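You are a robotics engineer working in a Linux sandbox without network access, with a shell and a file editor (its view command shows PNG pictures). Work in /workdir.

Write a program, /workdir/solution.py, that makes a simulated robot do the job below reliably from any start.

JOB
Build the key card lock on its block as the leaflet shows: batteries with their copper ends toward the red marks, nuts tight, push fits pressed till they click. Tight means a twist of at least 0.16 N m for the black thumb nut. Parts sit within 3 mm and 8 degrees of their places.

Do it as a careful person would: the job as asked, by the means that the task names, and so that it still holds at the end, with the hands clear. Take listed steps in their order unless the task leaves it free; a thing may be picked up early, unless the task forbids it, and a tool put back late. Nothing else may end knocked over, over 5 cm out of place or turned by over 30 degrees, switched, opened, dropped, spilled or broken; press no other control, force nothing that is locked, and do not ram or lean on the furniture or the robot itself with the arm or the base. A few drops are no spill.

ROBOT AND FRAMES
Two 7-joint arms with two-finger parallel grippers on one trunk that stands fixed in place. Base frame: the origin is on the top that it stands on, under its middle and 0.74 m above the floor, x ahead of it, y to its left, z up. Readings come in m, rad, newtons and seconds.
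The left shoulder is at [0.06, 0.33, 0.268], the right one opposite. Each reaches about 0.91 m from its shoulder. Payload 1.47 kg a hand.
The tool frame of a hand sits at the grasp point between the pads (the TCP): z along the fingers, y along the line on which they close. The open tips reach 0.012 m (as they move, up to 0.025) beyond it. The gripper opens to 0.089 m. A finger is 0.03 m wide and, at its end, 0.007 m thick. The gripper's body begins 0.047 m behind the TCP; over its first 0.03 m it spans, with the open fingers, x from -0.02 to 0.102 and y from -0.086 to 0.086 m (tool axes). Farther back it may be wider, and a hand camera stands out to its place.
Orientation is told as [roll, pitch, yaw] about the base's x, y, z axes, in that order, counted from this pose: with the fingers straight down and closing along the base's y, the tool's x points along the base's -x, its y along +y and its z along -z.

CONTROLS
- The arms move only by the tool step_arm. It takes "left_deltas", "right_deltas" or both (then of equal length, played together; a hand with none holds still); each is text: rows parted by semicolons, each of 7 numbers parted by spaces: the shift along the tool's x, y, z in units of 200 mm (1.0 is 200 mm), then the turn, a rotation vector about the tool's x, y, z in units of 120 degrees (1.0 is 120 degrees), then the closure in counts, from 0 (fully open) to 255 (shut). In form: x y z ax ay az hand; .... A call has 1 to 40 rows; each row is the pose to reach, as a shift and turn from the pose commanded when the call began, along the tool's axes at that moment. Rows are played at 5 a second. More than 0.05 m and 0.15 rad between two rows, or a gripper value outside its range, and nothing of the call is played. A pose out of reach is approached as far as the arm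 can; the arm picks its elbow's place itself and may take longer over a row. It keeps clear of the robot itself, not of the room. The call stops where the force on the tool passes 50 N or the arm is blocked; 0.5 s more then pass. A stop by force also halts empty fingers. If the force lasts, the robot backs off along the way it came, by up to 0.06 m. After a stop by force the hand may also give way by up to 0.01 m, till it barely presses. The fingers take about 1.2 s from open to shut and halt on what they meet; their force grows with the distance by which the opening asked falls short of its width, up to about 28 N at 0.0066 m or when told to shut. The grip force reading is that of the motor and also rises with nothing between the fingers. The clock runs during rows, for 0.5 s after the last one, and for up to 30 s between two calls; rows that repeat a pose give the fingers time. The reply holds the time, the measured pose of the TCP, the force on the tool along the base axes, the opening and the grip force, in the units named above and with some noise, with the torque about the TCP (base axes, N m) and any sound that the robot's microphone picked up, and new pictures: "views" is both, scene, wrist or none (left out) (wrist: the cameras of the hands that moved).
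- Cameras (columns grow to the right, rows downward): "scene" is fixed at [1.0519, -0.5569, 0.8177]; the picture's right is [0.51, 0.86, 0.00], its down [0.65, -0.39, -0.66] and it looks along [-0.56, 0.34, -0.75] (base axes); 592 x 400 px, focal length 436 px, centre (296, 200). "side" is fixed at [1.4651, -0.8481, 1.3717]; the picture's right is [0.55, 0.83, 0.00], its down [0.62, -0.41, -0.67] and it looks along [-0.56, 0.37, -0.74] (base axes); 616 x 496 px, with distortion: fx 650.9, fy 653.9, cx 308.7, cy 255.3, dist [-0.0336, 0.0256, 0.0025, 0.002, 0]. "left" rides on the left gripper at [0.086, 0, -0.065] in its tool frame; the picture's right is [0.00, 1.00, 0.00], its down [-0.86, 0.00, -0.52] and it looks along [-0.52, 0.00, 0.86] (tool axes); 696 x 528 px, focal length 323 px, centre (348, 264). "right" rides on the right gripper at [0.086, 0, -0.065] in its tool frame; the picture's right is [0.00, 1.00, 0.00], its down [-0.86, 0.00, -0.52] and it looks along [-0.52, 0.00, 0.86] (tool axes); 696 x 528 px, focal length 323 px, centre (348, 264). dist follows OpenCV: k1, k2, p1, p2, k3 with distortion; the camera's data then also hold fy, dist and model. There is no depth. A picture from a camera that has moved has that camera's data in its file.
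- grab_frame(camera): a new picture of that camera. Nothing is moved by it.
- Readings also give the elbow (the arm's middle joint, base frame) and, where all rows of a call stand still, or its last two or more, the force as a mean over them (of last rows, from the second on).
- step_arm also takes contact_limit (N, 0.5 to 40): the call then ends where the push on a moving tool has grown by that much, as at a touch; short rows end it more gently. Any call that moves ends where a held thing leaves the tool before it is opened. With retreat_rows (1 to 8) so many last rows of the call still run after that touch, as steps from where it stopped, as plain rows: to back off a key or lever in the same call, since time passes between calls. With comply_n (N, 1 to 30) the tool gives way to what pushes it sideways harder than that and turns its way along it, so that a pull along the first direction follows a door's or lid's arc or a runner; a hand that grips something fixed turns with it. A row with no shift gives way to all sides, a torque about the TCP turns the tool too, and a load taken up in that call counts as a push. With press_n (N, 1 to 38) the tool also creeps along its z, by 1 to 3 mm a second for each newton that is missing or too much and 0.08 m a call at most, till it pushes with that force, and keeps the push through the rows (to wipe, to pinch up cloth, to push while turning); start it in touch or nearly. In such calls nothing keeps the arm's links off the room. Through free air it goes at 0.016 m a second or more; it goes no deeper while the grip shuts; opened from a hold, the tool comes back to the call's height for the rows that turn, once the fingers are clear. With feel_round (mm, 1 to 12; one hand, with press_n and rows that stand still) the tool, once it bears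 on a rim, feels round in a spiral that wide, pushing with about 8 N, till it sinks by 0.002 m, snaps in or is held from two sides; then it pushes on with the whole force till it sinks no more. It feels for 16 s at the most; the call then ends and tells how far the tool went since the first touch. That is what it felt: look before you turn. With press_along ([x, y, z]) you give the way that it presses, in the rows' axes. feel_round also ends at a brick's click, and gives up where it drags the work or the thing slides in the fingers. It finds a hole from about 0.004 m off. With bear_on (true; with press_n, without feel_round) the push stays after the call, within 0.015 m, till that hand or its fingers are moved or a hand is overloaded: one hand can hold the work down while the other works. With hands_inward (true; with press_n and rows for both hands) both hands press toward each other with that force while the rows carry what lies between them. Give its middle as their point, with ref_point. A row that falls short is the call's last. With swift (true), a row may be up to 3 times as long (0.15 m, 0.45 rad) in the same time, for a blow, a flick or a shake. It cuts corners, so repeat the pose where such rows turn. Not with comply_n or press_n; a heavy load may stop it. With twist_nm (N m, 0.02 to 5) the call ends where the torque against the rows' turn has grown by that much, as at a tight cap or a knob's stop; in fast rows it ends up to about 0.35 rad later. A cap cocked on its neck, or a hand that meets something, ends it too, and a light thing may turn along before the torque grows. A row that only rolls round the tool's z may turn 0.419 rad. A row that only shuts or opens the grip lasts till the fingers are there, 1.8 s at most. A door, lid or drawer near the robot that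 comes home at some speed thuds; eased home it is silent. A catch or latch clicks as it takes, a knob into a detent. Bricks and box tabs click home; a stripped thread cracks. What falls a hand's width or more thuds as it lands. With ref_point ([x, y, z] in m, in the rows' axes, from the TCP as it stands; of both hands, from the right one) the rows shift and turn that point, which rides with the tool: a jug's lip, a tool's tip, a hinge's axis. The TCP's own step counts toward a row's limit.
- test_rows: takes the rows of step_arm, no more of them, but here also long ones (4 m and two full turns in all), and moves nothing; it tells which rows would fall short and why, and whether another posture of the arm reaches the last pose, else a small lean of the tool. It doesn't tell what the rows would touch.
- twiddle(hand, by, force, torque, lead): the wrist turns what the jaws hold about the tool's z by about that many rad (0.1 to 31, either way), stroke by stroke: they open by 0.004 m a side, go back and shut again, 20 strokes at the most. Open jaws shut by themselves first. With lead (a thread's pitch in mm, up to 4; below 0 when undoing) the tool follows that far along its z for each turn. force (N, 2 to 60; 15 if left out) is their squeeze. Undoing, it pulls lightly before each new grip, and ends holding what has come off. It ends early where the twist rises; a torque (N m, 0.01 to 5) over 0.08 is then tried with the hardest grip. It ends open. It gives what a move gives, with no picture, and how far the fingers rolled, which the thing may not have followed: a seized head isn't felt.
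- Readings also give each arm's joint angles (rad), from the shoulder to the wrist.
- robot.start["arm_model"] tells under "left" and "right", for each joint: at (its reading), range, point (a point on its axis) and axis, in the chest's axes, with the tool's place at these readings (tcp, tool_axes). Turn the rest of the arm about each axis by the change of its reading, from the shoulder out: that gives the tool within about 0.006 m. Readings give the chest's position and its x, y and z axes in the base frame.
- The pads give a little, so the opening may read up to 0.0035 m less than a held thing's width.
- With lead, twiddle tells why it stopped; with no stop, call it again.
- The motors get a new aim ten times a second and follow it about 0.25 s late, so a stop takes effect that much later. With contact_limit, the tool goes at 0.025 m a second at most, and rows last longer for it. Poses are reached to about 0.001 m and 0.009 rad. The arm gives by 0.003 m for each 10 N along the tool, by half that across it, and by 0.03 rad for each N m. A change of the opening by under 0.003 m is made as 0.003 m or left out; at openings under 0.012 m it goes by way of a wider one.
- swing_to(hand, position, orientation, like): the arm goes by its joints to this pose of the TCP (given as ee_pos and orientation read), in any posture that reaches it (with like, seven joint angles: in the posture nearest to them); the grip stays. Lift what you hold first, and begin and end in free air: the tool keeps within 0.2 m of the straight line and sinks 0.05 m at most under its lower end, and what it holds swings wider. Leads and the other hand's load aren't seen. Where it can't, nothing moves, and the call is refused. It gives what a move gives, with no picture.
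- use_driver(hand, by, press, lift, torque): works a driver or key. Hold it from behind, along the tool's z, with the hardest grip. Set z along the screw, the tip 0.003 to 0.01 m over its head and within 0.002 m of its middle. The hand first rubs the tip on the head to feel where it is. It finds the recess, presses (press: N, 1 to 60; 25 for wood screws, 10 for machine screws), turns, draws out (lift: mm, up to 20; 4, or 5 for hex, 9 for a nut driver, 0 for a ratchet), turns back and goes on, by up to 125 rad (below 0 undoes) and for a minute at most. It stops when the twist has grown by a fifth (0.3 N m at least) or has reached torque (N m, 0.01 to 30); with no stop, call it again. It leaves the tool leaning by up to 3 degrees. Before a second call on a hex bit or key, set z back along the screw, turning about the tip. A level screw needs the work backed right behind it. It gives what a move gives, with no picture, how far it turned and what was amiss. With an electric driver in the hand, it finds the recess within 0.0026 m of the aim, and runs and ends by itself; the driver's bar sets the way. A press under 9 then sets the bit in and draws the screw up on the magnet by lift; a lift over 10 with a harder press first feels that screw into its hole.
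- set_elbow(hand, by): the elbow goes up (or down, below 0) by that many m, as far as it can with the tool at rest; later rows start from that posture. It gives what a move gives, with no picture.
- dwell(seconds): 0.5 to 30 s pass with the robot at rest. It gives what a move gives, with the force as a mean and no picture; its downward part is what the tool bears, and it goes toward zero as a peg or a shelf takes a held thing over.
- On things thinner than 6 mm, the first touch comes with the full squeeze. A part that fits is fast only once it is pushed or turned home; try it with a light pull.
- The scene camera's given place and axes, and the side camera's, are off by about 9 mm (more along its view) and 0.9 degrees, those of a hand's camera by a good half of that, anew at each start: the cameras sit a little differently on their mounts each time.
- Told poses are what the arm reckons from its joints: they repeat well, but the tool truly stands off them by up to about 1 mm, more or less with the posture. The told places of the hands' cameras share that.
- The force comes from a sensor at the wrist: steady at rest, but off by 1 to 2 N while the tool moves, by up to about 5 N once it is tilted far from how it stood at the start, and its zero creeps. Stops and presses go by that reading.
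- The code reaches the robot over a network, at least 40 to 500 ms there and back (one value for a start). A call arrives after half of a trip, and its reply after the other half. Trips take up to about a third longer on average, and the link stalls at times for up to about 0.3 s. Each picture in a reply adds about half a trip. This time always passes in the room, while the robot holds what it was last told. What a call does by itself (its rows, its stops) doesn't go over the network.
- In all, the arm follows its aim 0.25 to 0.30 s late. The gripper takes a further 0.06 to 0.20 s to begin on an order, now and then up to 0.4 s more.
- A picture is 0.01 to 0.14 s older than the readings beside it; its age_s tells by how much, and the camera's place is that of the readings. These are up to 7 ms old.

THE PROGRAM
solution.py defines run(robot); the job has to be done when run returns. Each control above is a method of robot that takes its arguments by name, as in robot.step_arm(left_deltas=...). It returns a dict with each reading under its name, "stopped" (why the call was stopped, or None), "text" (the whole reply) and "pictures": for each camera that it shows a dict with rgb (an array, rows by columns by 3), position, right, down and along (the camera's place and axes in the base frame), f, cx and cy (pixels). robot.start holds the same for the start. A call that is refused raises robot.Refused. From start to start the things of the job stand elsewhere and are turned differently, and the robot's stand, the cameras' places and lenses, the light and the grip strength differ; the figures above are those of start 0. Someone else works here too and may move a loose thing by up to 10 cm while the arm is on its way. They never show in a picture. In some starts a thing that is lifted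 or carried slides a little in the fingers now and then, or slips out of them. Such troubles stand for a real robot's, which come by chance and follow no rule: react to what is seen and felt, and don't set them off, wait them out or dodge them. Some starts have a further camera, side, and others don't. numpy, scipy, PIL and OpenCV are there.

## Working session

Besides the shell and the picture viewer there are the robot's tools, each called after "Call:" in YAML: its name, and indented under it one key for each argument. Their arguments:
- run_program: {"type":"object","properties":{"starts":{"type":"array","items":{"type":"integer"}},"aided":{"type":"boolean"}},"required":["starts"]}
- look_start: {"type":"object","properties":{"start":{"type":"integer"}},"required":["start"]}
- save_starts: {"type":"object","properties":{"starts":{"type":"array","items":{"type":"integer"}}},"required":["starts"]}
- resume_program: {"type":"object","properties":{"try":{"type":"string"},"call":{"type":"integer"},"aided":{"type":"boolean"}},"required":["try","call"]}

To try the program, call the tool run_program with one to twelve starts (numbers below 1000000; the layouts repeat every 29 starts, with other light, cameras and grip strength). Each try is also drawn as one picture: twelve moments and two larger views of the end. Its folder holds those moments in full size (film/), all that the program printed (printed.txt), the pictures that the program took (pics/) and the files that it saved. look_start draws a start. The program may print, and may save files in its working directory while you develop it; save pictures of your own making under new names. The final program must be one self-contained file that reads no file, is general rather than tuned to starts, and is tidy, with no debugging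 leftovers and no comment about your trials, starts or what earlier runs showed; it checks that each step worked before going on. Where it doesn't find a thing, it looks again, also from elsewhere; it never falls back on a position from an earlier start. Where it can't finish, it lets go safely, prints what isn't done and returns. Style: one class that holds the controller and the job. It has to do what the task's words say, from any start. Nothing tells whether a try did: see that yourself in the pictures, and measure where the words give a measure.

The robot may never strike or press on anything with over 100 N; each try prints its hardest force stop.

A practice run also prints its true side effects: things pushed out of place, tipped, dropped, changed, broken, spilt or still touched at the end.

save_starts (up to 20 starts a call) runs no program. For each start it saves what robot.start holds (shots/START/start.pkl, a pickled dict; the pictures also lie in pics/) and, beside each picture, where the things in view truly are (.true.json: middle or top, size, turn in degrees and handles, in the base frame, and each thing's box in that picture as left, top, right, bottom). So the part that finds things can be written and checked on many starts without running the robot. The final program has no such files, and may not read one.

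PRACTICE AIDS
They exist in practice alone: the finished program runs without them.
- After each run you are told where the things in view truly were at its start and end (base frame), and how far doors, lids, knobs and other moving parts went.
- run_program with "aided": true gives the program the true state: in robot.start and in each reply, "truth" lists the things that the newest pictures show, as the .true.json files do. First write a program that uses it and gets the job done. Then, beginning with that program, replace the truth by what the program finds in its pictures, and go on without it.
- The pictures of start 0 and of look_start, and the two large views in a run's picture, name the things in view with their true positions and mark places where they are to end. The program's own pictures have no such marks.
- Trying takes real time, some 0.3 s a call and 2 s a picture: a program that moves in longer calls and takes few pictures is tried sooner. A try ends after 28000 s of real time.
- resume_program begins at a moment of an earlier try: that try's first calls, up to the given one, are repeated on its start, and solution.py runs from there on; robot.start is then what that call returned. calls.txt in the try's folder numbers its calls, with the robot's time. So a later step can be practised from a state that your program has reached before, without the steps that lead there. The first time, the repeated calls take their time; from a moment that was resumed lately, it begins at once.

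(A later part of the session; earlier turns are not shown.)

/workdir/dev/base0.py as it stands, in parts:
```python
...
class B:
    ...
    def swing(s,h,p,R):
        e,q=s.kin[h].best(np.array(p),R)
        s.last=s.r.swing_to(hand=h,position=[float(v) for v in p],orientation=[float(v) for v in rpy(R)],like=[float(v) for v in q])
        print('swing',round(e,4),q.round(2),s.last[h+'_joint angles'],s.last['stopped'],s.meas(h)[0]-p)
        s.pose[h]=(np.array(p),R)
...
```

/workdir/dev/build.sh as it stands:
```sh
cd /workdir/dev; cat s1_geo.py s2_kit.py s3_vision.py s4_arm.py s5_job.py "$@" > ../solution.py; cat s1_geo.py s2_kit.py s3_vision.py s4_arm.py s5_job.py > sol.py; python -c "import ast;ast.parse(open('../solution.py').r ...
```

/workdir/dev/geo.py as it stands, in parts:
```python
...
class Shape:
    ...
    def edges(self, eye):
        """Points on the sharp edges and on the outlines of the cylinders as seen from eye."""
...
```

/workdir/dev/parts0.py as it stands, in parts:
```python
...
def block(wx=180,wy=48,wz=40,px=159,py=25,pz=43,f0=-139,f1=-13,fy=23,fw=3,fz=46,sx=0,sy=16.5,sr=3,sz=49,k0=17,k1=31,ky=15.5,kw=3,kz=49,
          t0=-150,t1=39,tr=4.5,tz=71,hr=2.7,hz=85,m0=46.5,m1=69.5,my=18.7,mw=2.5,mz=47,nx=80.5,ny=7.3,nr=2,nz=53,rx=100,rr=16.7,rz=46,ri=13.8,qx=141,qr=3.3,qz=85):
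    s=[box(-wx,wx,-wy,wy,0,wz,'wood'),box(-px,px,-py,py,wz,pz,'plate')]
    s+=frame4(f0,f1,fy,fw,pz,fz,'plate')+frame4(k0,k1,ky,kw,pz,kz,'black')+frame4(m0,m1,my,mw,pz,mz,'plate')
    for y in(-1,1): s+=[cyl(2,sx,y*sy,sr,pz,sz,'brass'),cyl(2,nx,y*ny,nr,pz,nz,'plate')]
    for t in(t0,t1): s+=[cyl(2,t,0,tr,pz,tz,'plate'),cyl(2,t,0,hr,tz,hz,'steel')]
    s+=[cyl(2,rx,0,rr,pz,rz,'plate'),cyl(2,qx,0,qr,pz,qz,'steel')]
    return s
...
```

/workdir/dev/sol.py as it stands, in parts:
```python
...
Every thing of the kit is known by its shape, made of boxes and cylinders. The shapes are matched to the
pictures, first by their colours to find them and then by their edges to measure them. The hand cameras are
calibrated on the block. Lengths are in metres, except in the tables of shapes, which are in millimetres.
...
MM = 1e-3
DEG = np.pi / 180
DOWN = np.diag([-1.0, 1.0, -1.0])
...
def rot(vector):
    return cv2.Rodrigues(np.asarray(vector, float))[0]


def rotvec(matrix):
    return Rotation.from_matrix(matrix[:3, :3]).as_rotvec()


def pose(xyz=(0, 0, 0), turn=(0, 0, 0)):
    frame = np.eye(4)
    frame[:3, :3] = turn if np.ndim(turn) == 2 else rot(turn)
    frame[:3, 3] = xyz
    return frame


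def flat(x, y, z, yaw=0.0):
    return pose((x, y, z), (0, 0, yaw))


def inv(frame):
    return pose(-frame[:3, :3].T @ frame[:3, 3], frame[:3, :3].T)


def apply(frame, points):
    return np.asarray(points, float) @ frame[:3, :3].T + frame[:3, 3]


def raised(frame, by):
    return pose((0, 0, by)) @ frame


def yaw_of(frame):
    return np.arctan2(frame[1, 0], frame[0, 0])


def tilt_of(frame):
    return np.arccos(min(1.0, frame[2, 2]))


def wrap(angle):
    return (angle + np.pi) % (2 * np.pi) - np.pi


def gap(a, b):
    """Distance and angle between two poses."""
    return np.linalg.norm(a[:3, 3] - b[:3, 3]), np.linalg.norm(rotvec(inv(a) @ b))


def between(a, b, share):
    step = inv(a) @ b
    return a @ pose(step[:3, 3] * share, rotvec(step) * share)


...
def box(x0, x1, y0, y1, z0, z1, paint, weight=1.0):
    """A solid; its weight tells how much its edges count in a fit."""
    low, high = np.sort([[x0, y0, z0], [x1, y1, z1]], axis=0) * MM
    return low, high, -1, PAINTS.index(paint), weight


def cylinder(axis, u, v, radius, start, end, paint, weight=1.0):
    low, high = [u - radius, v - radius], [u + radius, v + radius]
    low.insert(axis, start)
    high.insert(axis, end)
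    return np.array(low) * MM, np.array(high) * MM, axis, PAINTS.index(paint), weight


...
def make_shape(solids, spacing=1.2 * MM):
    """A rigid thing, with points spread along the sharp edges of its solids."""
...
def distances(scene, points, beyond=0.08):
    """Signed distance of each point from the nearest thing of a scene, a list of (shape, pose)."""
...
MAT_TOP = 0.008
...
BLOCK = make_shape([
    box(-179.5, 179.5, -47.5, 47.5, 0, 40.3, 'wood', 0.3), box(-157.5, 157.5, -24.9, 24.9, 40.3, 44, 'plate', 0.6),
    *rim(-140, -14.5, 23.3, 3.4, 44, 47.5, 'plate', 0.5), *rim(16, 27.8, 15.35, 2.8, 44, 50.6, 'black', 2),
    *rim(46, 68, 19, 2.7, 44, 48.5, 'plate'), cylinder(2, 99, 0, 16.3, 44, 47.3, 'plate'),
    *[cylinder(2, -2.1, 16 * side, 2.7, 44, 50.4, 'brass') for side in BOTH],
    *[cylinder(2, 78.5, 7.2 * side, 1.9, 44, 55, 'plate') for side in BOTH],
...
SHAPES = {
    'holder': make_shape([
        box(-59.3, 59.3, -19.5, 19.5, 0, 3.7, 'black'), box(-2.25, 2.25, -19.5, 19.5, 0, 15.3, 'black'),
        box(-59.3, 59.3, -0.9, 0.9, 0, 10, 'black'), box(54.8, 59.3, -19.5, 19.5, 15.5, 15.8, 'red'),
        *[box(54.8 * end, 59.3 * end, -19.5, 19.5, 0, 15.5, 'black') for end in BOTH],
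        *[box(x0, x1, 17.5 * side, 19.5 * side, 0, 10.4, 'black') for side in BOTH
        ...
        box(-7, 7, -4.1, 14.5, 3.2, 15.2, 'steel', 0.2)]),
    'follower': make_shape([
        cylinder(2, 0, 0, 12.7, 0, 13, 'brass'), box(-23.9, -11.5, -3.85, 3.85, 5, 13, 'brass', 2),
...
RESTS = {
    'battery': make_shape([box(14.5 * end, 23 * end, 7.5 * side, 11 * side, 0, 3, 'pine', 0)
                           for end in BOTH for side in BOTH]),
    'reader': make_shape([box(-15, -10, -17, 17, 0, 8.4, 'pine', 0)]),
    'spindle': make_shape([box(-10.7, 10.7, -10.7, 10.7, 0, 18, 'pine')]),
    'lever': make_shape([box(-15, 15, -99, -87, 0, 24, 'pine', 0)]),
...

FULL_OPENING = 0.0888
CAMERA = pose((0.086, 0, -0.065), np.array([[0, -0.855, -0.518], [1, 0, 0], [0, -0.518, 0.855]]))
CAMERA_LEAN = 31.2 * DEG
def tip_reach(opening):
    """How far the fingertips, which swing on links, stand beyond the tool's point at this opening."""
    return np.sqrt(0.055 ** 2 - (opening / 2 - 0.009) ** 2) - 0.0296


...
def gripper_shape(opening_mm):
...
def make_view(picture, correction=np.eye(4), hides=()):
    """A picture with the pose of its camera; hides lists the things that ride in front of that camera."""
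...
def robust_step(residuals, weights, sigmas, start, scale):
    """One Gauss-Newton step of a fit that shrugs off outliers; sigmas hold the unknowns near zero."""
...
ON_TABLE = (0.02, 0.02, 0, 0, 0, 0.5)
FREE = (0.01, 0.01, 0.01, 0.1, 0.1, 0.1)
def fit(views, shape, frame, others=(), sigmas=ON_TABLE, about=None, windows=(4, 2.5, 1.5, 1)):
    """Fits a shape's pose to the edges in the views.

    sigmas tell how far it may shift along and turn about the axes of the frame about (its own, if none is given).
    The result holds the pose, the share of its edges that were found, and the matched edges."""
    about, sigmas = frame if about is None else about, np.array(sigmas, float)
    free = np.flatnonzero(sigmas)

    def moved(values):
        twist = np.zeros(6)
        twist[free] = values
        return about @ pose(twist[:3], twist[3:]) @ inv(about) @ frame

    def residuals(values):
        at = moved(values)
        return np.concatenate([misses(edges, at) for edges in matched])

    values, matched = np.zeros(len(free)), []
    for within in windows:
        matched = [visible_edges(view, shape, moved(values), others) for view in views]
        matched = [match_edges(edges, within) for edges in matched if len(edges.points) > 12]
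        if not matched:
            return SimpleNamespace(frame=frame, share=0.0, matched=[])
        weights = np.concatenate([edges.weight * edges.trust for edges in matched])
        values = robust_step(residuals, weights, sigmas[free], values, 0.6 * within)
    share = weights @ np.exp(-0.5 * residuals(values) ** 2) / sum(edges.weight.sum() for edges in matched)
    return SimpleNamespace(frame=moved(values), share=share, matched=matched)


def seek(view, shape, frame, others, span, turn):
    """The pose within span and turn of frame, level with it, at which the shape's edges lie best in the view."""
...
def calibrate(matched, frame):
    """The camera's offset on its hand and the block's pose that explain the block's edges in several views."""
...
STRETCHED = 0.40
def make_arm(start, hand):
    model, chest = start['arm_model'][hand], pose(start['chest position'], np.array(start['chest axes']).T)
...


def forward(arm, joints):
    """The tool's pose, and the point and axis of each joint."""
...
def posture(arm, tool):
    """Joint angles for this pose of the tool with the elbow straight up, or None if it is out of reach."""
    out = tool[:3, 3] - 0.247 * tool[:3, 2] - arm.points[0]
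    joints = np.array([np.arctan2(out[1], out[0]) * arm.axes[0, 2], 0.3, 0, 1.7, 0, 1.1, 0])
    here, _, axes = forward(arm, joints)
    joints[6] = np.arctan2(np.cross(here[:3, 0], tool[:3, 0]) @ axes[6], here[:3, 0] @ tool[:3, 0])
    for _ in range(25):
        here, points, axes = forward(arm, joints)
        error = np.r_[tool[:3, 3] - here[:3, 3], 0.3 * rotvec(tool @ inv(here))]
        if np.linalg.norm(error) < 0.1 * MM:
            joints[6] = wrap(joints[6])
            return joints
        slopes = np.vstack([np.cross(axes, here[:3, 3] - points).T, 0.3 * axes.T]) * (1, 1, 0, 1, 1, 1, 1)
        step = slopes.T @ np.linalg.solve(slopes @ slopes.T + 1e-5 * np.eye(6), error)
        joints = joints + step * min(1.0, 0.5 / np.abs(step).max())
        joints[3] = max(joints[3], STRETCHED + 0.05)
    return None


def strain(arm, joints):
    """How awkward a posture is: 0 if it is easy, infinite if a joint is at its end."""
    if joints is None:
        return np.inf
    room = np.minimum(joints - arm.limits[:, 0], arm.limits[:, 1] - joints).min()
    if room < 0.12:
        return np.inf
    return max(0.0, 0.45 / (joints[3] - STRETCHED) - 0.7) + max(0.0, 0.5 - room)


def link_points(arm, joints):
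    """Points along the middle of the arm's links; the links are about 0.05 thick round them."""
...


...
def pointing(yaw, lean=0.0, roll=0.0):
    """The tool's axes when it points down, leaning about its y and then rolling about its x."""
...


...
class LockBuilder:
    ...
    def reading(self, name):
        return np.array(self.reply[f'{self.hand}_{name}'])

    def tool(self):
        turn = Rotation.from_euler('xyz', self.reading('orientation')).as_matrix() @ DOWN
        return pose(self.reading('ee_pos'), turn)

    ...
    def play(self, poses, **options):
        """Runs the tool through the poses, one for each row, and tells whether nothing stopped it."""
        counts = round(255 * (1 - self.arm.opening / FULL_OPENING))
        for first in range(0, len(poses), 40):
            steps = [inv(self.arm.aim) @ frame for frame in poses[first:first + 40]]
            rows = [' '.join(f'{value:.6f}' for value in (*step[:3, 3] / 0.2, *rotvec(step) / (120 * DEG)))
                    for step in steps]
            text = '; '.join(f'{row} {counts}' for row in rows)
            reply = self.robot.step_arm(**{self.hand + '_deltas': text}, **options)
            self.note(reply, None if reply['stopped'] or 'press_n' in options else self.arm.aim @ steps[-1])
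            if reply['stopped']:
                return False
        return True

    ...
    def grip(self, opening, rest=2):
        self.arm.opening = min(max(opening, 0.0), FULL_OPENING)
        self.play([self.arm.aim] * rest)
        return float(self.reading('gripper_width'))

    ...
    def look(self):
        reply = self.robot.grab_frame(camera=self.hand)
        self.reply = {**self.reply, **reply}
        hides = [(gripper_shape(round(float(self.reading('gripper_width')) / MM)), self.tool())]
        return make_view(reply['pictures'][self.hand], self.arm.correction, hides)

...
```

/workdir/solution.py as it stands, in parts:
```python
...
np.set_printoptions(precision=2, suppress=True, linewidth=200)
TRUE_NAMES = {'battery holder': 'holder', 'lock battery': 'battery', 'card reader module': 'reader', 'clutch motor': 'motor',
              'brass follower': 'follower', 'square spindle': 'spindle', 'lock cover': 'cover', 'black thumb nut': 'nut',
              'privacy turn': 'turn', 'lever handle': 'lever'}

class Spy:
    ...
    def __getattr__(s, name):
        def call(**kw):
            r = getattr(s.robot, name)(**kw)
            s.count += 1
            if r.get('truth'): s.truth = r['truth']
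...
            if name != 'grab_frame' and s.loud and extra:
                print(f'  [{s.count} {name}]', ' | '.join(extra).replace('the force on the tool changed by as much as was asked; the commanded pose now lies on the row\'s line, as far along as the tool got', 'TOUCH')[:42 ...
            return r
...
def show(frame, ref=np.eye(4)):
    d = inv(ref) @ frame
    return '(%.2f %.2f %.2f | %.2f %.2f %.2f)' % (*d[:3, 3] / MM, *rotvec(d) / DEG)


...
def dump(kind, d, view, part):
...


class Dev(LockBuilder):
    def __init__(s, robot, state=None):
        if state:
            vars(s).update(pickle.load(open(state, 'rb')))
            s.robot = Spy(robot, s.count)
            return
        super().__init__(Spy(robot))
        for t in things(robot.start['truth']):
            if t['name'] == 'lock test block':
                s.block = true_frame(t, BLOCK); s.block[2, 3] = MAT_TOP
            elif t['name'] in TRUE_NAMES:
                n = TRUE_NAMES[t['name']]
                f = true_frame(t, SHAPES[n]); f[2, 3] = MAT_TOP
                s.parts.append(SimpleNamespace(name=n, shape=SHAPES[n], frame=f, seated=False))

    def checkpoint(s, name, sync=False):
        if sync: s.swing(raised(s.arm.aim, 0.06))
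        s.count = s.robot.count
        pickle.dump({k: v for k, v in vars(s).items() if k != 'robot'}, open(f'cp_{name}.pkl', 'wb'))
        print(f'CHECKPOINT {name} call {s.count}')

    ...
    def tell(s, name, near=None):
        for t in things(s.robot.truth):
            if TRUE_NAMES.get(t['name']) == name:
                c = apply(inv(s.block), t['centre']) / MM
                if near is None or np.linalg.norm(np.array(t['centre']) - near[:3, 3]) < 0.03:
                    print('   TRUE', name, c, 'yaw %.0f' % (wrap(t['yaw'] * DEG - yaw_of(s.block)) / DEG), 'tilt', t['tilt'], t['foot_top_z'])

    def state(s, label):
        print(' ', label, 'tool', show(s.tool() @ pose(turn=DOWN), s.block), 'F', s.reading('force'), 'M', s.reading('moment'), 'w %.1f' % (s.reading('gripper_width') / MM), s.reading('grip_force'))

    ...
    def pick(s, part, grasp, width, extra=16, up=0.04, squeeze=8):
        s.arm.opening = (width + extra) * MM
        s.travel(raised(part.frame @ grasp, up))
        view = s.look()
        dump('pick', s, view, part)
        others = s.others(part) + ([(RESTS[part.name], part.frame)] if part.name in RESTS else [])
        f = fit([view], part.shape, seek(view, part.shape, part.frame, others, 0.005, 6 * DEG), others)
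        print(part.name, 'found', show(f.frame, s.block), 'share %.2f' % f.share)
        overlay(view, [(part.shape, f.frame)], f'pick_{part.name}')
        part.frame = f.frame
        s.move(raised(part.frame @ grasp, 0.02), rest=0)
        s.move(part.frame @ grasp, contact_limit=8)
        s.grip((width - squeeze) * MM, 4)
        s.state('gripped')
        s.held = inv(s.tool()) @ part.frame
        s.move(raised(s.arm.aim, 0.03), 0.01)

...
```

```bash
cd /workdir/dev; python - <<'EOF'
s=open('s1_geo.py').read()
s=s.replace("""def tilt_of(frame):
    return np.arccos(min(1.0, frame[2, 2]))
""","""def slant(direction):
    \"\"\"Angle between a direction and straight down.\"\"\"
    return np.arccos(np.clip(-direction[2] / np.linalg.norm(direction), -1, 1))
""")
s+='''def outline(scene, most=300):
    return np.vstack([apply(frame, shape.points[::len(shape.points) // most + 1]) for shape, frame in scene])


def riding(load, tool):
    return [(shape, tool @ frame) for shape, frame in load]


def clearance(scene, other):
    return min(distances(scene, outline(other)).min(), distances(other, outline(scene)).min())


'''
open('s1_geo.py','w').write(s)
s=open('s2_kit.py').read()
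s=s.replace("""FULL_OPENING = 0.0888
""","""# the room behind the block that is left to the leaflet on its stand, in the block's frame
LEAFLET = make_shape([box(-420, 420, 100 + 0.56 * z, 440, z - 8, z + 22, 'white') for z in range(0, 270, 30)], 25 * MM)
COLUMN = make_shape([cylinder(2, 0, 0, 70, 0, 330, 'white')], 15 * MM)


def grip(closing, *bounds, spin=None):
    \"\"\"The pads meet the faces of a box that lie across the closing axis; they may be spun about a round axis.\"\"\"
    low, high = np.reshape(bounds, (3, 2)).T * MM
    half = (high - low) / 2 * (1 - np.eye(3)[closing])
    patch = np.stack(np.meshgrid(*(np.linspace(-size, size, 7 if size else 1) for size in half)), -1).reshape(-1, 3)
    return SimpleNamespace(centre=(low + high) / 2, width=(high - low)[closing], closing=np.eye(3)[closing],
                           patch=patch, spin=None if spin is None else np.eye(3)[spin])


def kind(seats, grips, floor, entry, rest, button=None, alike=(2, 1)):
    \"\"\"How a kind of part goes on.

    The fingertips stay above floor. The part can first meet its seat when it is entry above it, and once it has
    entered it stops rest above it. A push fit is pressed at its button. alike is an axis and the number of turns
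    about it after which the part is the same.\"\"\"
    return SimpleNamespace(seats=[pose(np.array(seat) * MM) for seat in seats], grips=grips, floor=floor * MM,
                           entry=entry * MM, rest=rest * MM, button=button and np.array(button) * MM,
                           alike=[rot(np.eye(3)[alike[0]] * 2 * np.pi * k / alike[1]) for k in range(alike[1])])


# in the order of the leaflet
KINDS = {
    'holder': kind([(-77.2, 0, 43.7)], [grip(1, -12, 12, -19.6, 19.6, 7, 15)], 5, 4, 1, (0, 0, 15.3)),
    'battery': kind([(-77.4 + x, y, 47.4) for y in (-9.05, 9.05) for x in (-28.55, 28.55)],
                    [grip(1, -12, 12, -6.9, 6.9, 7, 7, spin=0)], 3.5, 12, 7.3, (0, 0, 13.6), (0, 24)),
    'reader': kind([(10.8, 0, 42.2)], [grip(1, -9, 15, -11, 11, 16, 20.7)], 13, 7, 6, (0, 0, 20.7)),
    'motor': kind([(57, 0, 43.5)], [grip(1, -7, 7, -16, 16, 9, 15)], 6, 5, 1, (0, -9, 17.6)),
    'follower': kind([(99, 0, 43.5)], [grip(1, 0, 0, -12.9, 12.9, 6, 13)], 4.5, 7, 0),
    'spindle': kind([(99, 0, 43.5)], [grip(axis, -4, 4, -4, 4, 32, 50) for axis in (0, 1)], 28, 14, 0, alike=(2, 4)),
    'cover': kind([(0, 0, 40.2)], [grip(1, -12, 12, -29, 29, 14, 32)], 8, 55, 0),
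    'nut': kind([(-149.4, 0, 74.2), (39, 0, 74.2)], [grip(1, 0, 0, -10.9, 10.9, 5, 11.5, spin=2)], 3, 11, 4.8,
                alike=(2, 12)),
    'turn': kind([(138, 0, 74.5)], [grip(1, -12, 12, -4, 4, 13, 23)], 10.5, 9, 6.2, (0, 0, 23), (2, 2)),
    'lever': kind([(99, 0, 74.7)], [grip(0, -8.8, 8.8, -39, -15, 33, 33, spin=1)], 6, 20, 2, (0, 0, 42.2)),
}

FULL_OPENING = 0.0888
""")
open('s2_kit.py','w').write(s)
s=open('s3_vision.py').read()
s=s.replace("""        weights = np.concatenate([edges.weight * edges.trust for edges in matched])
        values = robust_step(residuals, weights, sigmas[free], values, 0.6 * within)
""","""        weights = np.concatenate([edges.weight * edges.trust for edges in matched])
        values = robust_step(residuals, weights * 80 / (80 + weights.sum()), sigmas[free], values, 0.6 * within)
""")
open('s3_vision.py','w').write(s)
s=open('s4_arm.py').read()
s=s.replace("""    joints = np.array([np.arctan2(out[1]""","""    if np.linalg.norm(out) > 0.79:
        return None
    joints = np.array([np.arctan2(out[1]""")
s=s.replace("""    return max(0.0, 0.45 / (joints[3] - STRETCHED) - 0.7) + max(0.0, 0.5 - room)
""","""    return max(0.0, 0.45 / (joints[3] - STRETCHED) - 0.7) + max(0.0, 0.6 - room) + max(0.0, 0.3 - abs(joints[5]))
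""")
s+='''def pointing(yaw, lean=0.0):
    """The tool's axes when it points down and then leans toward its camera."""
    return rot((0, 0, yaw)) @ DOWN @ rot((0, lean, 0))


def line(start, end, step=0.035, turn=0.12):
    distance, angle = gap(start, end)
    count = max(1, int(np.ceil(max(distance / step, angle / turn))))
    return [between(start, end, k / count) for k in range(1, count + 1)]


def way_up(tool):
    """The most upward direction in which the fingers can leave a thing that lies between them."""
    up = np.array([0, 0, 1]) - tool[2, 1] * tool[:3, 1]
    return up / np.linalg.norm(up)


def grasp_axes(grip):
    """The ways in which the tool may be turned in a grip, in the part's frame."""
    if grip.spin is None:
        across, closings = np.roll(grip.closing, 1), [grip.closing, -grip.closing]
    else:
        across, closings = grip.spin, [rot(grip.spin * angle) @ grip.closing for angle in np.arange(0, 360, 15) * DEG]
    return [np.array([across, closing, np.cross(across, closing)]).T @ rot((0, angle, 0))
            for closing in closings for angle in np.arange(0, 360, 7.5) * DEG]


def best_hold(grip, axes, floors):
    """The tool's pose on a part that gives the pads the best hold above the floors, and how good that hold is.

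    Each floor is the part's pose and the height that the fingertips have to keep there."""
    aside, depth = (grid.reshape(-1, 1) * MM for grid in np.meshgrid(np.arange(-12, 13), np.arange(0, 30, 0.25)))
    tips, patch = grip.centre + aside * axes[:, 0] + depth * axes[:, 2], grip.patch @ axes
    inside = np.minimum(0.015 - np.abs(patch[:, 0] - aside), depth - patch[:, 2])
    quality = np.clip(inside / 0.003, 0, 1).mean(1)
    for frame, height in floors:
        dip = np.abs(frame[2, :3] @ axes[:, :2]) @ (0.015, grip.width / 2 + 0.012)
        quality[apply(frame, tips)[:, 2] - dip < height] = 0
    best = np.argmax(quality - 8 * np.abs(aside[:, 0]) - 2 * np.abs(depth[:, 0] - 0.009))
    return pose(tips[best] - axes[:, 2] * tip_reach(grip.width), axes), quality[best]


def squeezed(grip, in_hand):
    """A part's pose in the hand once the fingers have centred it and turned it flat against the pads."""
    if grip.spin is None:
        closing = in_hand[:3, :3] @ grip.closing
        turn = np.cross(closing, (0, np.sign(closing[1]), 0))
    else:
        axis = in_hand[:3, :3] @ grip.spin
        turn = np.cross(axis, axis * (1, 0, 1))
    centre = apply(in_hand, grip.centre)
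    return pose(centre * (1, 0, 1), turn) @ pose(-centre) @ in_hand


'''
open('s4_arm.py','w').write(s)
EOF
cat > s5_job.py <<'EOF'
# ---------------------------------------------------------------- the job

HANDS = ('left', 'right')
CRUISE = 0.068
SLACK = 0.018
MOST_LEAN = 55 * DEG
ON_BLOCK = (0.005, 0.005, 0.0007, 0.002, 0.002, 0.03)


class LockBuilder:
    def __init__(self, robot):
        self.robot, self.reply, self.arms = robot, robot.start, {}
        for hand in HANDS:
            self.hand, self.arms[hand] = hand, make_arm(robot.start, hand)
            vars(self.arm).update(aim=self.tool(), readings=1, opening=FULL_OPENING, correction=None)
        self.block, self.parts, self.rests, self.held, self.clicked = None, [], [], None, False

    # ------------------------------------------------------------ moving

    @property
    def arm(self):
        return self.arms[self.hand]

    def reading(self, name):
        return np.array(self.reply[f'{self.hand}_{name}'])

    def tool(self):
        turn = Rotation.from_euler('xyz', self.reading('orientation')).as_matrix() @ DOWN
        return pose(self.reading('ee_pos'), turn)

    def note(self, reply, aim=None):
        """Takes in a reply, and keeps track of the commanded pose, from which the rows of the next call count."""
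        self.reply, arm = reply, self.arm
        self.clicked |= 'snap' in reply['text']
        if aim is None or gap(aim, self.tool())[0] > 1.5 * MM or gap(aim, self.tool())[1] > 0.012:
            arm.aim, arm.readings = self.tool(), int(aim is not None)
        else:
            arm.readings = min(arm.readings + 1, 4)
            arm.aim = between(aim, self.tool(), 1 / arm.readings)
        if self.held:
            self.held.frame = self.tool() @ self.held.in_hand
            if 'left the tool' in (reply['stopped'] or ''):
                raise RuntimeError(f'the {self.held.name} slipped out')

    def play(self, poses, **options):
        """Runs the tool through the poses, one for each row, and tells whether nothing stopped it."""
        counts = round(255 * (1 - self.arm.opening / FULL_OPENING))
        for first in range(0, len(poses), 40):
            steps = [inv(self.arm.aim) @ frame for frame in poses[first:first + 40]]
            rows = [' '.join(f'{value:.6f}' for value in (*step[:3, 3] / 0.2, *rotvec(step) / (120 * DEG)))
                    for step in steps]
            text = '; '.join(f'{row} {counts}' for row in rows)
            reply = self.robot.step_arm(**{self.hand + '_deltas': text}, **options)
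            self.note(reply, None if reply['stopped'] or 'press_n' in options else self.arm.aim @ steps[-1])
            if reply['stopped']:
                return False
        return True

    def move(self, target, step=0.03, **options):
        return self.play(line(self.arm.aim, target, step) + [target], **options)

    def set_opening(self, opening):
        self.arm.opening = float(np.clip(opening, 0, FULL_OPENING))
        self.play([self.arm.aim] * 3)
        return float(self.reading('gripper_width'))

    def press(self, force, **options):
        """Pushes straight down with this force, giving way to the sides."""
        down = (-self.arm.aim[2, :3]).round(4).tolist()
        return self.play([self.arm.aim] * 7, press_n=force, press_along=down, comply_n=1.5, **options)

    def swing(self, target):
        angles = Rotation.from_matrix(target[:3, :3] @ DOWN).as_euler('xyz')
        self.note(self.robot.swing_to(hand=self.hand, position=target[:3, 3].tolist(), orientation=angles.tolist(),
                                      like=posture(self.arm, target).tolist()))

    def load(self):
        """What rides on the tool."""
        held = [(self.held.shape, self.held.in_hand)] if self.held else []
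        return [(gripper_shape(round(self.arm.opening / MM)), np.eye(4))] + held

    def route(self, target, height):
        """Poses that lead to above the target by the joints' shortest way, with nothing of the load under a height."""
        points = outline(self.load())

        def lifted(frame):
            return raised(frame, max(0.0, height - apply(frame, points)[:, 2].min()))

        start, end = lifted(self.arm.aim), lifted(target)
        here, there = posture(self.arm, start), posture(self.arm, end)
        if here is None or there is None:
            return [start] + [lifted(frame) for frame in line(start, end)]
        count = int(max(np.abs(there - here).max() / 0.11, gap(start, end)[0] / 0.03)) + 1
        return [start] + [lifted(forward(self.arm, here + (there - here) * k / count)[0])
                          for k in range(1, count)] + [end]

    def travel(self, target):
        """Goes up, across just high enough to clear everything, and down to the target."""
        scene, load = self.obstacles(self.held), self.load()
        for height in np.r_[CRUISE + np.arange(5) * 0.014, np.arange(0.15, 0.31, 0.04)]:
            poses = self.route(target, height)
            if all(clearance(scene, riding(load, frame)) > 0.009 for frame in poses[1:-1]):
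                break
        poses = [self.arm.aim, *poses, target]
        rows = [frame for a, b in zip(poses, poses[1:]) if sum(gap(a, b)) > 1e-4 for frame in line(a, b)]
        self.play(rows + [target])
        if gap(self.tool(), target)[0] > 0.005:
            raise RuntimeError('the arm did not arrive')

    def use(self, hand):
        """Changes over to this hand, with the other one out of the way."""
        if hand != self.hand:
            self.park()
            self.hand = hand
        if self.arm.correction is None:
            self.calibrate_camera()

    def park(self):
        side = 1 if self.hand == 'left' else -1
        self.travel(pose((0.2, 0.68 * side, 0.36), pointing(-90 * DEG * side)))

    # ------------------------------------------------------------ planning

    def things(self, *but):
        """What lies on the table, as far as it is known, without these parts."""
        parts = [(part.shape, part.frame) for part in self.parts if not any(part is other for other in but)]
        return [(BLOCK, self.block)] + parts + self.rests

    def obstacles(self, *but):
        columns = [(COLUMN, pose(arm.points[0] * (1, 1, 0))) for arm in self.arms.values()]
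        return self.things(*but) + columns + [(LEAFLET, self.block)]

    def effort(self, hand, tool, opening, scene, rise=0.06):
        """How awkward it is for a hand to come down to this pose; infinite if it can't."""
        arm = self.arms[hand]
        joints = posture(arm, tool)
        cost = strain(arm, joints)
        if cost < np.inf:
            cost = max(cost, strain(arm, posture(arm, raised(tool, rise))))
        if cost == np.inf or distances([(LEAFLET, self.block)], link_points(arm, joints)).min() < 0.05:
            return np.inf
        room = clearance(scene, [(gripper_shape(round(opening / MM)), tool)])
        return np.inf if room < 0.2 * MM else cost + max(0.0, 1 - room / 0.003)

    def change_cost(self, hand):
        return (hand != self.hand) * (1.0 + (self.arms[hand].correction is None))

    def plan(self, part, places, floor, upright=False):
        """The easiest way to take a part to one of these places, or None."""
        options = []
        for grip in part.kind.grips:
            for axes in grasp_axes(grip):
                for place in places if slant(part.frame[:3, :3] @ axes[:, 2]) < MOST_LEAN else []:
                    turns = [frame[:3, :3] @ axes for frame in (part.frame, place)]
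                    leans = np.array([slant(turn[:, 2]) for turn in turns])
                    if leans[1] < (DEG if upright else MOST_LEAN):
                        sight = sum(max(0.0, slant(turn @ (-0.6, 0, 0.8)) - 0.8) for turn in turns)
                        cost = leans @ (0.4 + leans) + 2 * sight + 0.3 * gap(part.frame, place)[1]
                        options.append((cost, grip, axes, place))
        best = None
        at_pick = self.obstacles(part)
        at_place = self.obstacles(*[other for other in self.parts if other.name == part.name])
        for tried, (cost, grip, axes, place) in enumerate(sorted(options, key=lambda option: option[0])):
            if best and (cost >= best.cost or tried > 150):
                break
            grasp, quality = best_hold(grip, axes, [(part.frame, MAT_TOP + 2 * MM), (place, floor)])
            for hand in HANDS if quality > 0.25 else []:
                total = cost + 3 * (1 - quality) + self.change_cost(hand)
                for frame, slack, scene in ((part.frame, SLACK, at_pick), (place, SLACK / 2, at_place)):
                    if total < (best.cost if best else np.inf):
                        total += self.effort(hand, frame @ grasp, grip.width + slack, scene)
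                if total < (best.cost if best else np.inf):
                    best = SimpleNamespace(cost=total, hand=hand, grip=grip, grasp=grasp, place=place)
        return best

    # ------------------------------------------------------------ seeing

    def look(self):
        picture = self.robot.grab_frame(camera=self.hand)['pictures'][self.hand]
        hides = [(gripper_shape(round(float(self.reading('gripper_width')) / MM)), self.tool())]
        return make_view(picture, np.eye(4) if self.arm.correction is None else self.arm.correction, hides)

    def calibrate_camera(self):
        """Looks at the block from four sides to learn how the camera really sits on the hand."""
        self.arm.opening, matched = FULL_OPENING, []
        others, out = self.things()[1:], self.block[:3, 3] - self.arm.points[0]
        height = max(0.115, outline(self.things())[:, 2].max() + 0.022)
        for yaw in np.arctan2(out[1], out[0]) + np.array([45, 135, 225, 315]) * DEG:
            self.travel(pose((*self.block[:2, 3], height), pointing(yaw)))
            view = self.look()
            rough = seek(view, BLOCK, self.block, others, 0.015, 3 * DEG)
            matched += fit([view], BLOCK, rough, others, FREE, windows=(6, 4, 2.5, 1.5, 1)).matched
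        self.arm.correction, block = calibrate(matched, self.block)
        self.set_block(block)

    def set_block(self, frame):
        for part in self.parts:
            if part.seat is not None:
                part.frame = frame @ inv(self.block) @ part.frame
        self.block = frame

    def measure_block(self, view):
        level = flat(*self.block[:2, 3], MAT_TOP, yaw_of(self.block))
        found = fit([view], BLOCK, level, self.things()[1:], ON_BLOCK)
        if found.share > 0.5:
            self.set_block(found.frame)
        return found.share > 0.5

    def measure_loose(self, part):
        view, others = self.look(), self.things(part)
        rough = seek(view, part.shape, part.frame, others, 0.006, 8 * DEG)
        found = fit([view], part.shape, rough, others, about=pose(apply(rough, part.shape.centre)))
        if found.share < 0.5:
            raise RuntimeError(f'the {part.name} is not where it was')
        part.frame = found.frame

    def measure_held(self, view):
        part = self.held
        found = fit([view], part.shape, part.frame, self.things(part), (0.001, 0, 0, 0, 0.01, 0),
                    self.tool() @ pose(apply(part.in_hand, part.grip.centre)), windows=(2.5, 1.5, 1))
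        if found.share > 0.5 and gap(found.frame, part.frame)[0] < 1.5 * MM:
            part.frame, part.in_hand = found.frame, inv(self.tool()) @ found.frame

    def measure_seated(self, part):
        view = self.look()
        self.measure_block(view)
        found = fit([view], part.shape, part.frame, self.things(part), (0.002, 0.002, 0, 0, 0, 0.05))
        if found.share > 0.5:
            part.frame = found.frame

    # ------------------------------------------------------------ handling

    def take(self, part, plan):
        self.use(plan.hand)
        self.arm.opening = plan.grip.width + SLACK
        tool = part.frame @ plan.grasp
        lowest = outline(riding(self.load(), tool))[:, 2].min()
        self.travel(raised(pose(0.03 * way_up(tool)) @ tool, max(0.0, CRUISE - 0.03 - lowest)))
        self.measure_loose(part)
        tool = part.frame @ plan.grasp
        self.move(pose(0.025 * way_up(tool)) @ tool)
        if not self.move(tool, contact_limit=6):
            raise RuntimeError(f'the fingers met something beside the {part.name}')
        if abs(self.set_opening(plan.grip.width - 0.012) - plan.grip.width) > 2.5 * MM:
            raise RuntimeError(f'the fingers missed the {part.name}')
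        part.grip, part.in_hand, self.held = plan.grip, squeezed(plan.grip, inv(self.tool()) @ part.frame), part
        self.move(raised(self.arm.aim, 0.022), 0.008)

    def release(self, slack=SLACK / 2):
        part, self.held = self.held, None
        self.set_opening(part.grip.width + slack)
        self.move(pose(0.025 * way_up(self.arm.aim)) @ self.arm.aim, 0.01)

    def seat_now(self, part):
        """Where a part belongs: the spindle goes where the follower lies, and the lever where the spindle stands."""
        under = [other for other in self.parts if other.name == {'spindle': 'follower', 'lever': 'spindle'}.get(part.name)]
        seat = self.block @ part.goal
        return under[0].frame @ inv(self.block @ under[0].seat) @ seat if under else seat

    def height(self, part):
        return part.frame[2, 3] - self.seat_now(part)[2, 3]

    def insert(self, part):
        kind = part.kind

        def over(height):
            return raised(self.seat_now(part), height) @ inv(part.in_hand)

        aside = self.block[:3, 1] * (-0.11 if part.name == 'cover' else 0)
        self.travel(pose(aside) @ over(kind.entry + 0.012))
        view = self.look()
        self.measure_held(view)
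        self.measure_block(view)
        if aside.any():
            self.move(over(kind.entry + 0.012))
        self.move(over(kind.entry + 0.003))
        self.clicked = False
        self.move(over(-0.003), 0.002 if kind.entry < 0.03 else 0.004, contact_limit=3)

    def push_home(self):
        """Presses harder and harder till it clicks, and eases off again."""
        for force in (12, 21, 30, 38):
            if not self.clicked:
                self.press(force)
        self.press(1)

    def poke(self, part):
        """Presses a push fit with the closed fingertips."""
        button, scene, options = apply(self.seat_now(part), part.kind.button), self.obstacles(part), []
        for yaw in yaw_of(self.block) + np.arange(0, 360, 180 if part.name == 'battery' else 90) * DEG:
            for lean in np.array([0, 10, 20, 30]) * DEG:
                tool = pose(button, pointing(yaw, lean)) @ pose((0.015 if lean else 0, 0, -tip_reach(0)))
                options.append((self.effort(self.hand, raised(tool, 0.001), 0, scene) + 3 * lean, tool))
        tool = min(options, key=lambda option: option[0])[1]
        self.arm.opening = 0.0
        above = raised(tool, part.kind.rest + 0.008)
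        if gap(self.arm.aim, above)[1] < 0.1:
            self.play(line(self.arm.aim, above, 0.008) + [above] * 3)
        else:
            self.travel(above)
        self.move(raised(tool, -0.002), 0.003, contact_limit=3)
        self.push_home()
        self.move(raised(self.arm.aim, 0.025))

    def screw_down(self, part):
        self.press(4)
        self.held = None
        for _ in range(4):
            self.note(self.robot.twiddle(hand=self.hand, by=31, force=20, torque=0.25, lead=0.8))
            if self.reply['stopped']:
                break
        self.held = part

    def mount(self, name, seat):
        kind = KINDS[name]
        loose = [part for part in self.parts if part.name == name and part.seat is None]
        part = min(loose, key=lambda part: gap(part.frame, self.block @ seat)[0])
        centre = part.shape.centre
        places = [self.block @ seat @ pose(centre, turn) @ pose(-centre) for turn in kind.alike]
        plan = self.plan(part, places, (self.block @ seat)[2, 3] + kind.floor, upright=name == 'nut')
        part.goal = inv(self.block) @ plan.place
        self.take(part, plan)
        self.insert(part)
        if name == 'nut':
            self.screw_down(part)
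        elif kind.button is not None and name != 'battery':
            self.push_home()
        self.release(0.005 if name == 'battery' else SLACK / 2)
        if kind.button is not None and not self.clicked:
            self.poke(part)
        part.frame, part.seat = self.seat_now(part), part.goal
        self.arm.opening = 0.06
        self.play([raised(self.arm.aim, 0.015)] * 4)
        self.measure_seated(part)


EOF
cat > xdev.py <<'EOF'
# ================================================================ dev only
import pickle, os, time, functools
np.set_printoptions(precision=2, suppress=True, linewidth=200)
TRUE_NAMES = {'battery holder': 'holder', 'lock battery': 'battery', 'card reader module': 'reader', 'clutch motor': 'motor',
              'brass follower': 'follower', 'square spindle': 'spindle', 'lock cover': 'cover', 'black thumb nut': 'nut',
              'privacy turn': 'turn', 'lever handle': 'lever'}
LOG = open('dev.txt', 'a', buffering=1)


def log(*a):
    print(*a, file=LOG)


class Spy:
    def __init__(s, robot, count=0):
        s.robot, s.count, s.start, s.truth = robot, count, robot.start, robot.start.get('truth')
        s.Refused = robot.Refused

    def __getattr__(s, name):
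        def call(**kw):
            r = getattr(s.robot, name)(**kw)
            s.count += 1
            if r.get('truth'): s.truth = r['truth']
            open('log.txt', 'a').write(f'#### {s.count} {name} {str(kw)[-330:]}\n' + r['text'] + '\n')
            extra = [l for l in r['text'].split('\n') if l and not l.startswith(('left_', 'right_', 'chest', 'time_s', 'left joints', 'right joints', 'stops so far'))]
            if name != 'grab_frame' and extra:
                log(f'    [{s.count} {name}]', ' | '.join(extra).replace("the force on the tool changed by as much as was asked; the commanded pose now lies on the row's line, as far along as the tool got", 'TOUCH')[:420])
            return r
        return call


def things_of(truth):
    return truth['things'] if isinstance(truth, dict) else (truth or [])


def true_frame(t, shape):
    f = flat(*t['centre'], t['yaw'] * DEG) @ pose(-shape.centre)
    f[2, 3] = MAT_TOP
    return f


def show(frame, ref=np.eye(4)):
    d = inv(ref) @ frame
    return '(%.2f %.2f %.2f | %.2f %.2f %.2f)' % (*d[:3, 3] / MM, *rotvec(d) / DEG)


def shape_name(shape):
    return 'block' if shape is BLOCK else next((k for k, v in SHAPES.items() if v is shape), None) or next(('rest_' + k for k, v in RESTS.items() if v is shape), 'other')


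DEV = SimpleNamespace(d=None)
plain_fit = fit


def fit(views, shape, frame, others=(), sigmas=ON_TABLE, about=None, windows=(4, 2.5, 1.5, 1)):
    found = plain_fit(views, shape, frame, others, sigmas, about, windows)
    d = DEV.d
    import sys
    who = sys._getframe(1).f_code.co_name
    log(f'    {d.robot.count} {who} {shape_name(shape)} moved', show(found.frame, frame), 'share %.2f' % found.share, 'at', show(found.frame, d.block) if d.block is not None and shape is not BLOCK else show(found.frame))
    v = views[0]
    rec = dict(who=who, call=d.robot.count, hand=d.hand, camera=v.camera, told=v.told, f=v.f, centre=v.centre, name=shape_name(shape), frame=frame, found=found.frame, share=found.share,
               others=[(shape_name(a), b) for a, b in others], sigmas=sigmas, about=about, windows=windows, tool=d.tool(), width=float(d.reading('gripper_width')), block=d.block, truth=d.robot.truth)
    pickle.dump(rec, open('fits.pkl', 'ab'))
    if not os.path.exists(f'v{d.robot.count:03d}.png'):
        cv2.imwrite(f'v{d.robot.count:03d}.png', np.clip(v.rgb, 0, 255).astype(np.uint8)[:, :, ::-1])
    return found


class Dev(LockBuilder):
    def __init__(s, robot, state=None):
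        DEV.d = s
        if state:
            vars(s).update(pickle.load(open(state, 'rb')))
            s.robot = Spy(robot, s.count)
            for p in s.parts: p.shape, p.kind = SHAPES[p.name], KINDS[p.name]
            s.rests = [(RESTS[n], f) for n, f in s.rests]
            return
        super().__init__(Spy(robot))

    def from_truth(s):
        for t in things_of(s.robot.start['truth']):
            if t['name'] == 'lock test block':
                s.block = true_frame(t, BLOCK)
            elif t['name'] in TRUE_NAMES:
                n = TRUE_NAMES[t['name']]
                f = true_frame(t, SHAPES[n])
                s.parts.append(SimpleNamespace(name=n, shape=SHAPES[n], kind=KINDS[n], frame=f, seat=None))
                if n in RESTS: s.rests.append((RESTS[n], f))

    def checkpoint(s, name):
        s.count = s.robot.count
        st = {k: v for k, v in vars(s).items() if k != 'robot'}
        st['rests'] = [(shape_name(a)[5:], f) for a, f in s.rests]
        pickle.dump(st, open(f'cp_{name}.pkl', 'wb'))
        log(f'CHECKPOINT {name} call {s.count}')

    def tell(s, part):
        for t in things_of(s.robot.truth):
            if TRUE_NAMES.get(t['name']) == part.name and np.linalg.norm(np.array(t['centre']) - apply(part.frame, part.shape.centre)) < 0.016:
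                log('    TRUE', part.name, 'off my belief by', (t['centre'] - apply(part.frame, part.shape.centre)) @ s.block[:3, :3] / MM, 'yaw %.0f' % (wrap(t['yaw'] * DEG - yaw_of(s.block)) / DEG), 'tilt', t['tilt'], t['foot_top_z'])

    def where(s, label):
        p = s.held
        at = show(p.frame, s.seat_now(p)) if p else 'tip ' + str(apply(inv(s.block) @ s.tool(), (0, 0, tip_reach(0))) / MM)
        log('   ', label, at, 'F', s.reading('force'), 'M', s.reading('moment'), 'w %.1f' % (s.reading('gripper_width') / MM))

    def plan(s, part, *a, **k):
        t = time.time(); p = super().plan(part, *a, **k)
        if p: log(f'PLAN {part.name} {p.hand} cost {p.cost:.2f} lean {slant((part.frame @ p.grasp)[:3, 2]) / DEG:.0f}/{slant((p.place @ p.grasp)[:3, 2]) / DEG:.0f} x-axis', (inv(s.block) @ p.place @ p.grasp)[:3, 0], 'tip', apply(p.grasp, (0, 0, tip_reach(p.grip.width))) / MM, '%.1f s' % (time.time() - t), 'at %.0f s' % s.reply['time_s'])
        else: log('PLAN none', part.name)
        return p

    def press(s, force, **k):
        r = super().press(force, **k); s.where(f'press {force}'); return r

    def move(s, target, step=0.03, **k):
        r = super().move(target, step, **k)
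        if not r: s.where('touch')
        return r

    def take(s, part, plan):
        super().take(part, plan); log('    taken w %.1f' % (s.reading('gripper_width') / MM), s.reading('grip_force'), 'q', s.reading('joint angles'))

    def measure_seated(s, part):
        r = super().measure_seated(part); s.tell(part); return r

    def measure_held(s, view):
        r = super().measure_held(view); s.tell(s.held); return r

    def calibrate_camera(s):
        super().calibrate_camera(); log('CAL', s.hand, show(s.arm.correction), 'block', show(s.block))

    def begin(s):
        first = min(HANDS, key=lambda h: np.linalg.norm(s.block[:3, 3] - s.arms[h].points[0]))
        for s.hand in sorted(HANDS, key=lambda h: h == first):
            s.move(raised(s.arm.aim, max(0.0, 0.36 - s.arm.aim[2, 3])))
            side = 1 if s.hand == 'left' else -1
            out = s.block[:3, 3] - s.arm.points[0]
            s.swing(pose((0.2, 0.68 * side, 0.36), pointing(-90 * DEG * side)) if s.hand != first else pose((*s.block[:2, 3], 0.34), pointing(np.arctan2(out[1], out[0]) + 45 * DEG)))
        s.use(first)


EOF
cat > /tmp/x1.py <<'EOF'
def run(robot):
    d = Dev(robot); d.from_truth(); d.begin(); d.checkpoint('cal')
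    for name, kind in KINDS.items():
        for seat in kind.seats:
            d.mount(name, seat)
    d.park()
EOF
sh build.sh xdev.py /tmp/x1.py
cat > /tmp/t_plan.py <<'EOF'
import sys,os,json,glob,pickle,time
sys.path.insert(0,'/workdir/dev'); os.chdir('/tmp')
exec(open('/workdir/dev/sol.py').read()+open('/workdir/dev/xdev.py').read())
LOG=sys.stdout
def offline(n):
    st=pickle.load(open(f'/workdir/shots/{n}/start.pkl','rb'))
    T=json.load(open(f'/workdir/shots/0/pics/000_scene.true.json'))['things']
    B0=true_frame(T[0],BLOCK)
    b=[t for f in glob.glob(f'/workdir/shots/{n}/pics/000_*.true.json') for t in json.load(open(f))['things'] if t['name']=='lock test block'][0]
    st['truth']=T
    d=Dev(SimpleNamespace(start=st,Refused=Exception)); d.from_truth()
    M=true_frame(b,BLOCK)@inv(B0); d.block=M@d.block
    for p in d.parts: p.frame=M@p.frame
    d.rests=[(a,M@f) for a,f in d.rests]
    d.hand=min(HANDS, key=lambda h: np.linalg.norm(d.block[:3, 3] - d.arms[h].points[0])); d.arm.correction=np.eye(4)
    return d
if __name__=='__main__':
  for n in map(int,sys.argv[1:]):
    d=offline(n); print('== start',n)
    for name,kind in KINDS.items():
        for seat in kind.seats:
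            loose=[p for p in d.parts if p.name==name and p.seat is None]
            part=min(loose,key=lambda part: gap(part.frame,d.block@seat)[0]); c=part.shape.centre
            places=[d.block@seat@pose(c,t)@pose(-c) for t in kind.alike]
            p=d.plan(part,places,(d.block@seat)[2,3]+kind.floor,upright=name=='nut')
            if p: d.hand=p.hand; d.arm.correction=np.eye(4)
            part.frame=d.block@seat; part.seat=seat
EOF
cp /tmp/t_plan.py t_plan.py; python t_plan.py 0 22 9
```

```text
== start 0
PLAN holder right cost 0.75 lean 0/0 x-axis [ 1. -0. -0.] tip [-0.    0.    5.25] 0.0 s at 0 s
PLAN battery right cost 1.88 lean 0/0 x-axis [ 1. -0.  0.] tip [ 0.  -0.   3.5] 0.2 s at 0 s
PLAN battery right cost 0.91 lean 0/0 x-axis [ 1. -0.  0.] tip [ 0.  -0.   3.5] 0.2 s at 0 s
PLAN battery right cost 0.94 lean 0/0 x-axis [ 1. -0.  0.] tip [ 0.  -0.   3.5] 0.2 s at 0 s
PLAN battery right cost 3.52 lean 8/8 x-axis [ 0.99 -0.    0.13] tip [ 0.2  -0.    5.51] 0.2 s at 0 s
PLAN reader right cost 0.01 lean 0/0 x-axis [ 1. -0. -0.] tip [ 3.   0.  13.1] 0.0 s at 0 s
PLAN motor right cost 0.59 lean 0/0 x-axis [ 1. -0. -0.] tip [-0.  0.  6.] 0.0 s at 0 s
PLAN follower right cost 2.05 lean 30/30 x-axis [ 0.87 -0.    0.5 ] tip [12.39  0.   12.04] 0.1 s at 0 s
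PLAN spindle right cost 1.11 lean 23/23 x-axis [ 0.92 -0.    0.38] tip [ 9.47  0.   33.83] 0.2 s at 0 s
PLAN cover right cost 0.00 lean 0/0 x-axis [ 1. -0. -0.] tip [-0.  0. 11.] 0.0 s at 0 s
PLAN nut right cost 0.14 lean 0/0 x-axis [-0.26 -0.97 -0.  ] tip [0. 0. 3.] 0.2 s at 0 s
PLAN nut right cost 0.14 lean 0/0 x-axis [-0.5  -0.87 -0.  ] tip [0. 0. 3.] 0.2 s at 0 s
PLAN turn right cost 0.80 lean 7/7 x-axis [ 0.99 -0.    0.13] tip [ 0.72  0.   12.55] 0.1 s at 0 s
PLAN lever right cost 3.54 lean 45/45 x-axis [-0.  1.  0.] tip [  6.36 -27.    26.64] 0.3 s at 0 s
== start 22
PLAN holder left cost 1.68 lean 15/15 x-axis [-0.97 -0.    0.26] tip [-1.55  0.    9.09] 0.1 s at 0 s
PLAN none battery
PLAN battery left cost 1.37 lean 0/0 x-axis [-1. -0. -0.] tip [0.  0.  3.5] 0.2 s at 0 s
PLAN none battery
PLAN none battery
PLAN reader left cost 0.01 lean 0/0 x-axis [-1. -0. -0.] tip [ 3.   0.  13.1] 0.0 s at 0 s
PLAN motor left cost 0.59 lean 0/0 x-axis [-1. -0. -0.] tip [0. 0. 6.] 0.0 s at 0 s
PLAN follower left cost 1.73 lean 8/8 x-axis [-0.99 -0.   -0.13] tip [11.49  0.    6.47] 0.1 s at 0 s
PLAN spindle left cost 0.66 lean 8/8 x-axis [-0.99 -0.   -0.13] tip [ 2.46  0.   29.98] 0.1 s at 0 s
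PLAN cover left cost 0.00 lean 0/0 x-axis [-1. -0. -0.] tip [ 0.  0. 11.] 0.0 s at 0 s
PLAN nut left cost 0.14 lean 0/0 x-axis [-1. -0. -0.] tip [0. 0. 3.] 0.1 s at 0 s
PLAN nut left cost 0.14 lean 0/0 x-axis [-1. -0. -0.] tip [0. 0. 3.] 0.1 s at 0 s
PLAN turn left cost 0.52 lean 0/0 x-axis [-1. -0. -0.] tip [ 0.   0.  10.5] 0.0 s at 0 s
PLAN lever left cost 1.00 lean 21/21 x-axis [-0.07 -0.97  0.25] tip [  2.25 -29.33  24.6 ] 0.2 s at 0 s
== start 9
PLAN holder right cost 2.33 lean 0/0 x-axis [ 1. -0. -0.] tip [-0.    0.    5.25] 0.1 s at 0 s
PLAN battery right cost 1.59 lean 0/0 x-axis [-1.  0. -0.] tip [0.  0.  3.5] 0.2 s at 0 s
PLAN battery right cost 0.65 lean 0/0 x-axis [ 1. -0.  0.] tip [ 0.  -0.   3.5] 0.2 s at 0 s
PLAN battery right cost 0.48 lean 0/0 x-axis [ 1. -0.  0.] tip [ 0.  -0.   3.5] 0.2 s at 0 s
PLAN battery right cost 1.43 lean 0/0 x-axis [ 1. -0.  0.] tip [ 0.  -0.   3.5] 0.2 s at 0 s
PLAN reader right cost 1.05 lean 7/7 x-axis [ 0.99 -0.    0.13] tip [ 3.42  0.   15.13] 0.1 s at 0 s
PLAN none motor
PLAN none follower
PLAN none spindle
PLAN cover right cost 1.10 lean 23/23 x-axis [ 0.92 -0.    0.38] tip [ 3.83  0.   13.76] 0.1 s at 0 s
PLAN none nut
PLAN none nut
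PLAN none turn
PLAN none lever
```

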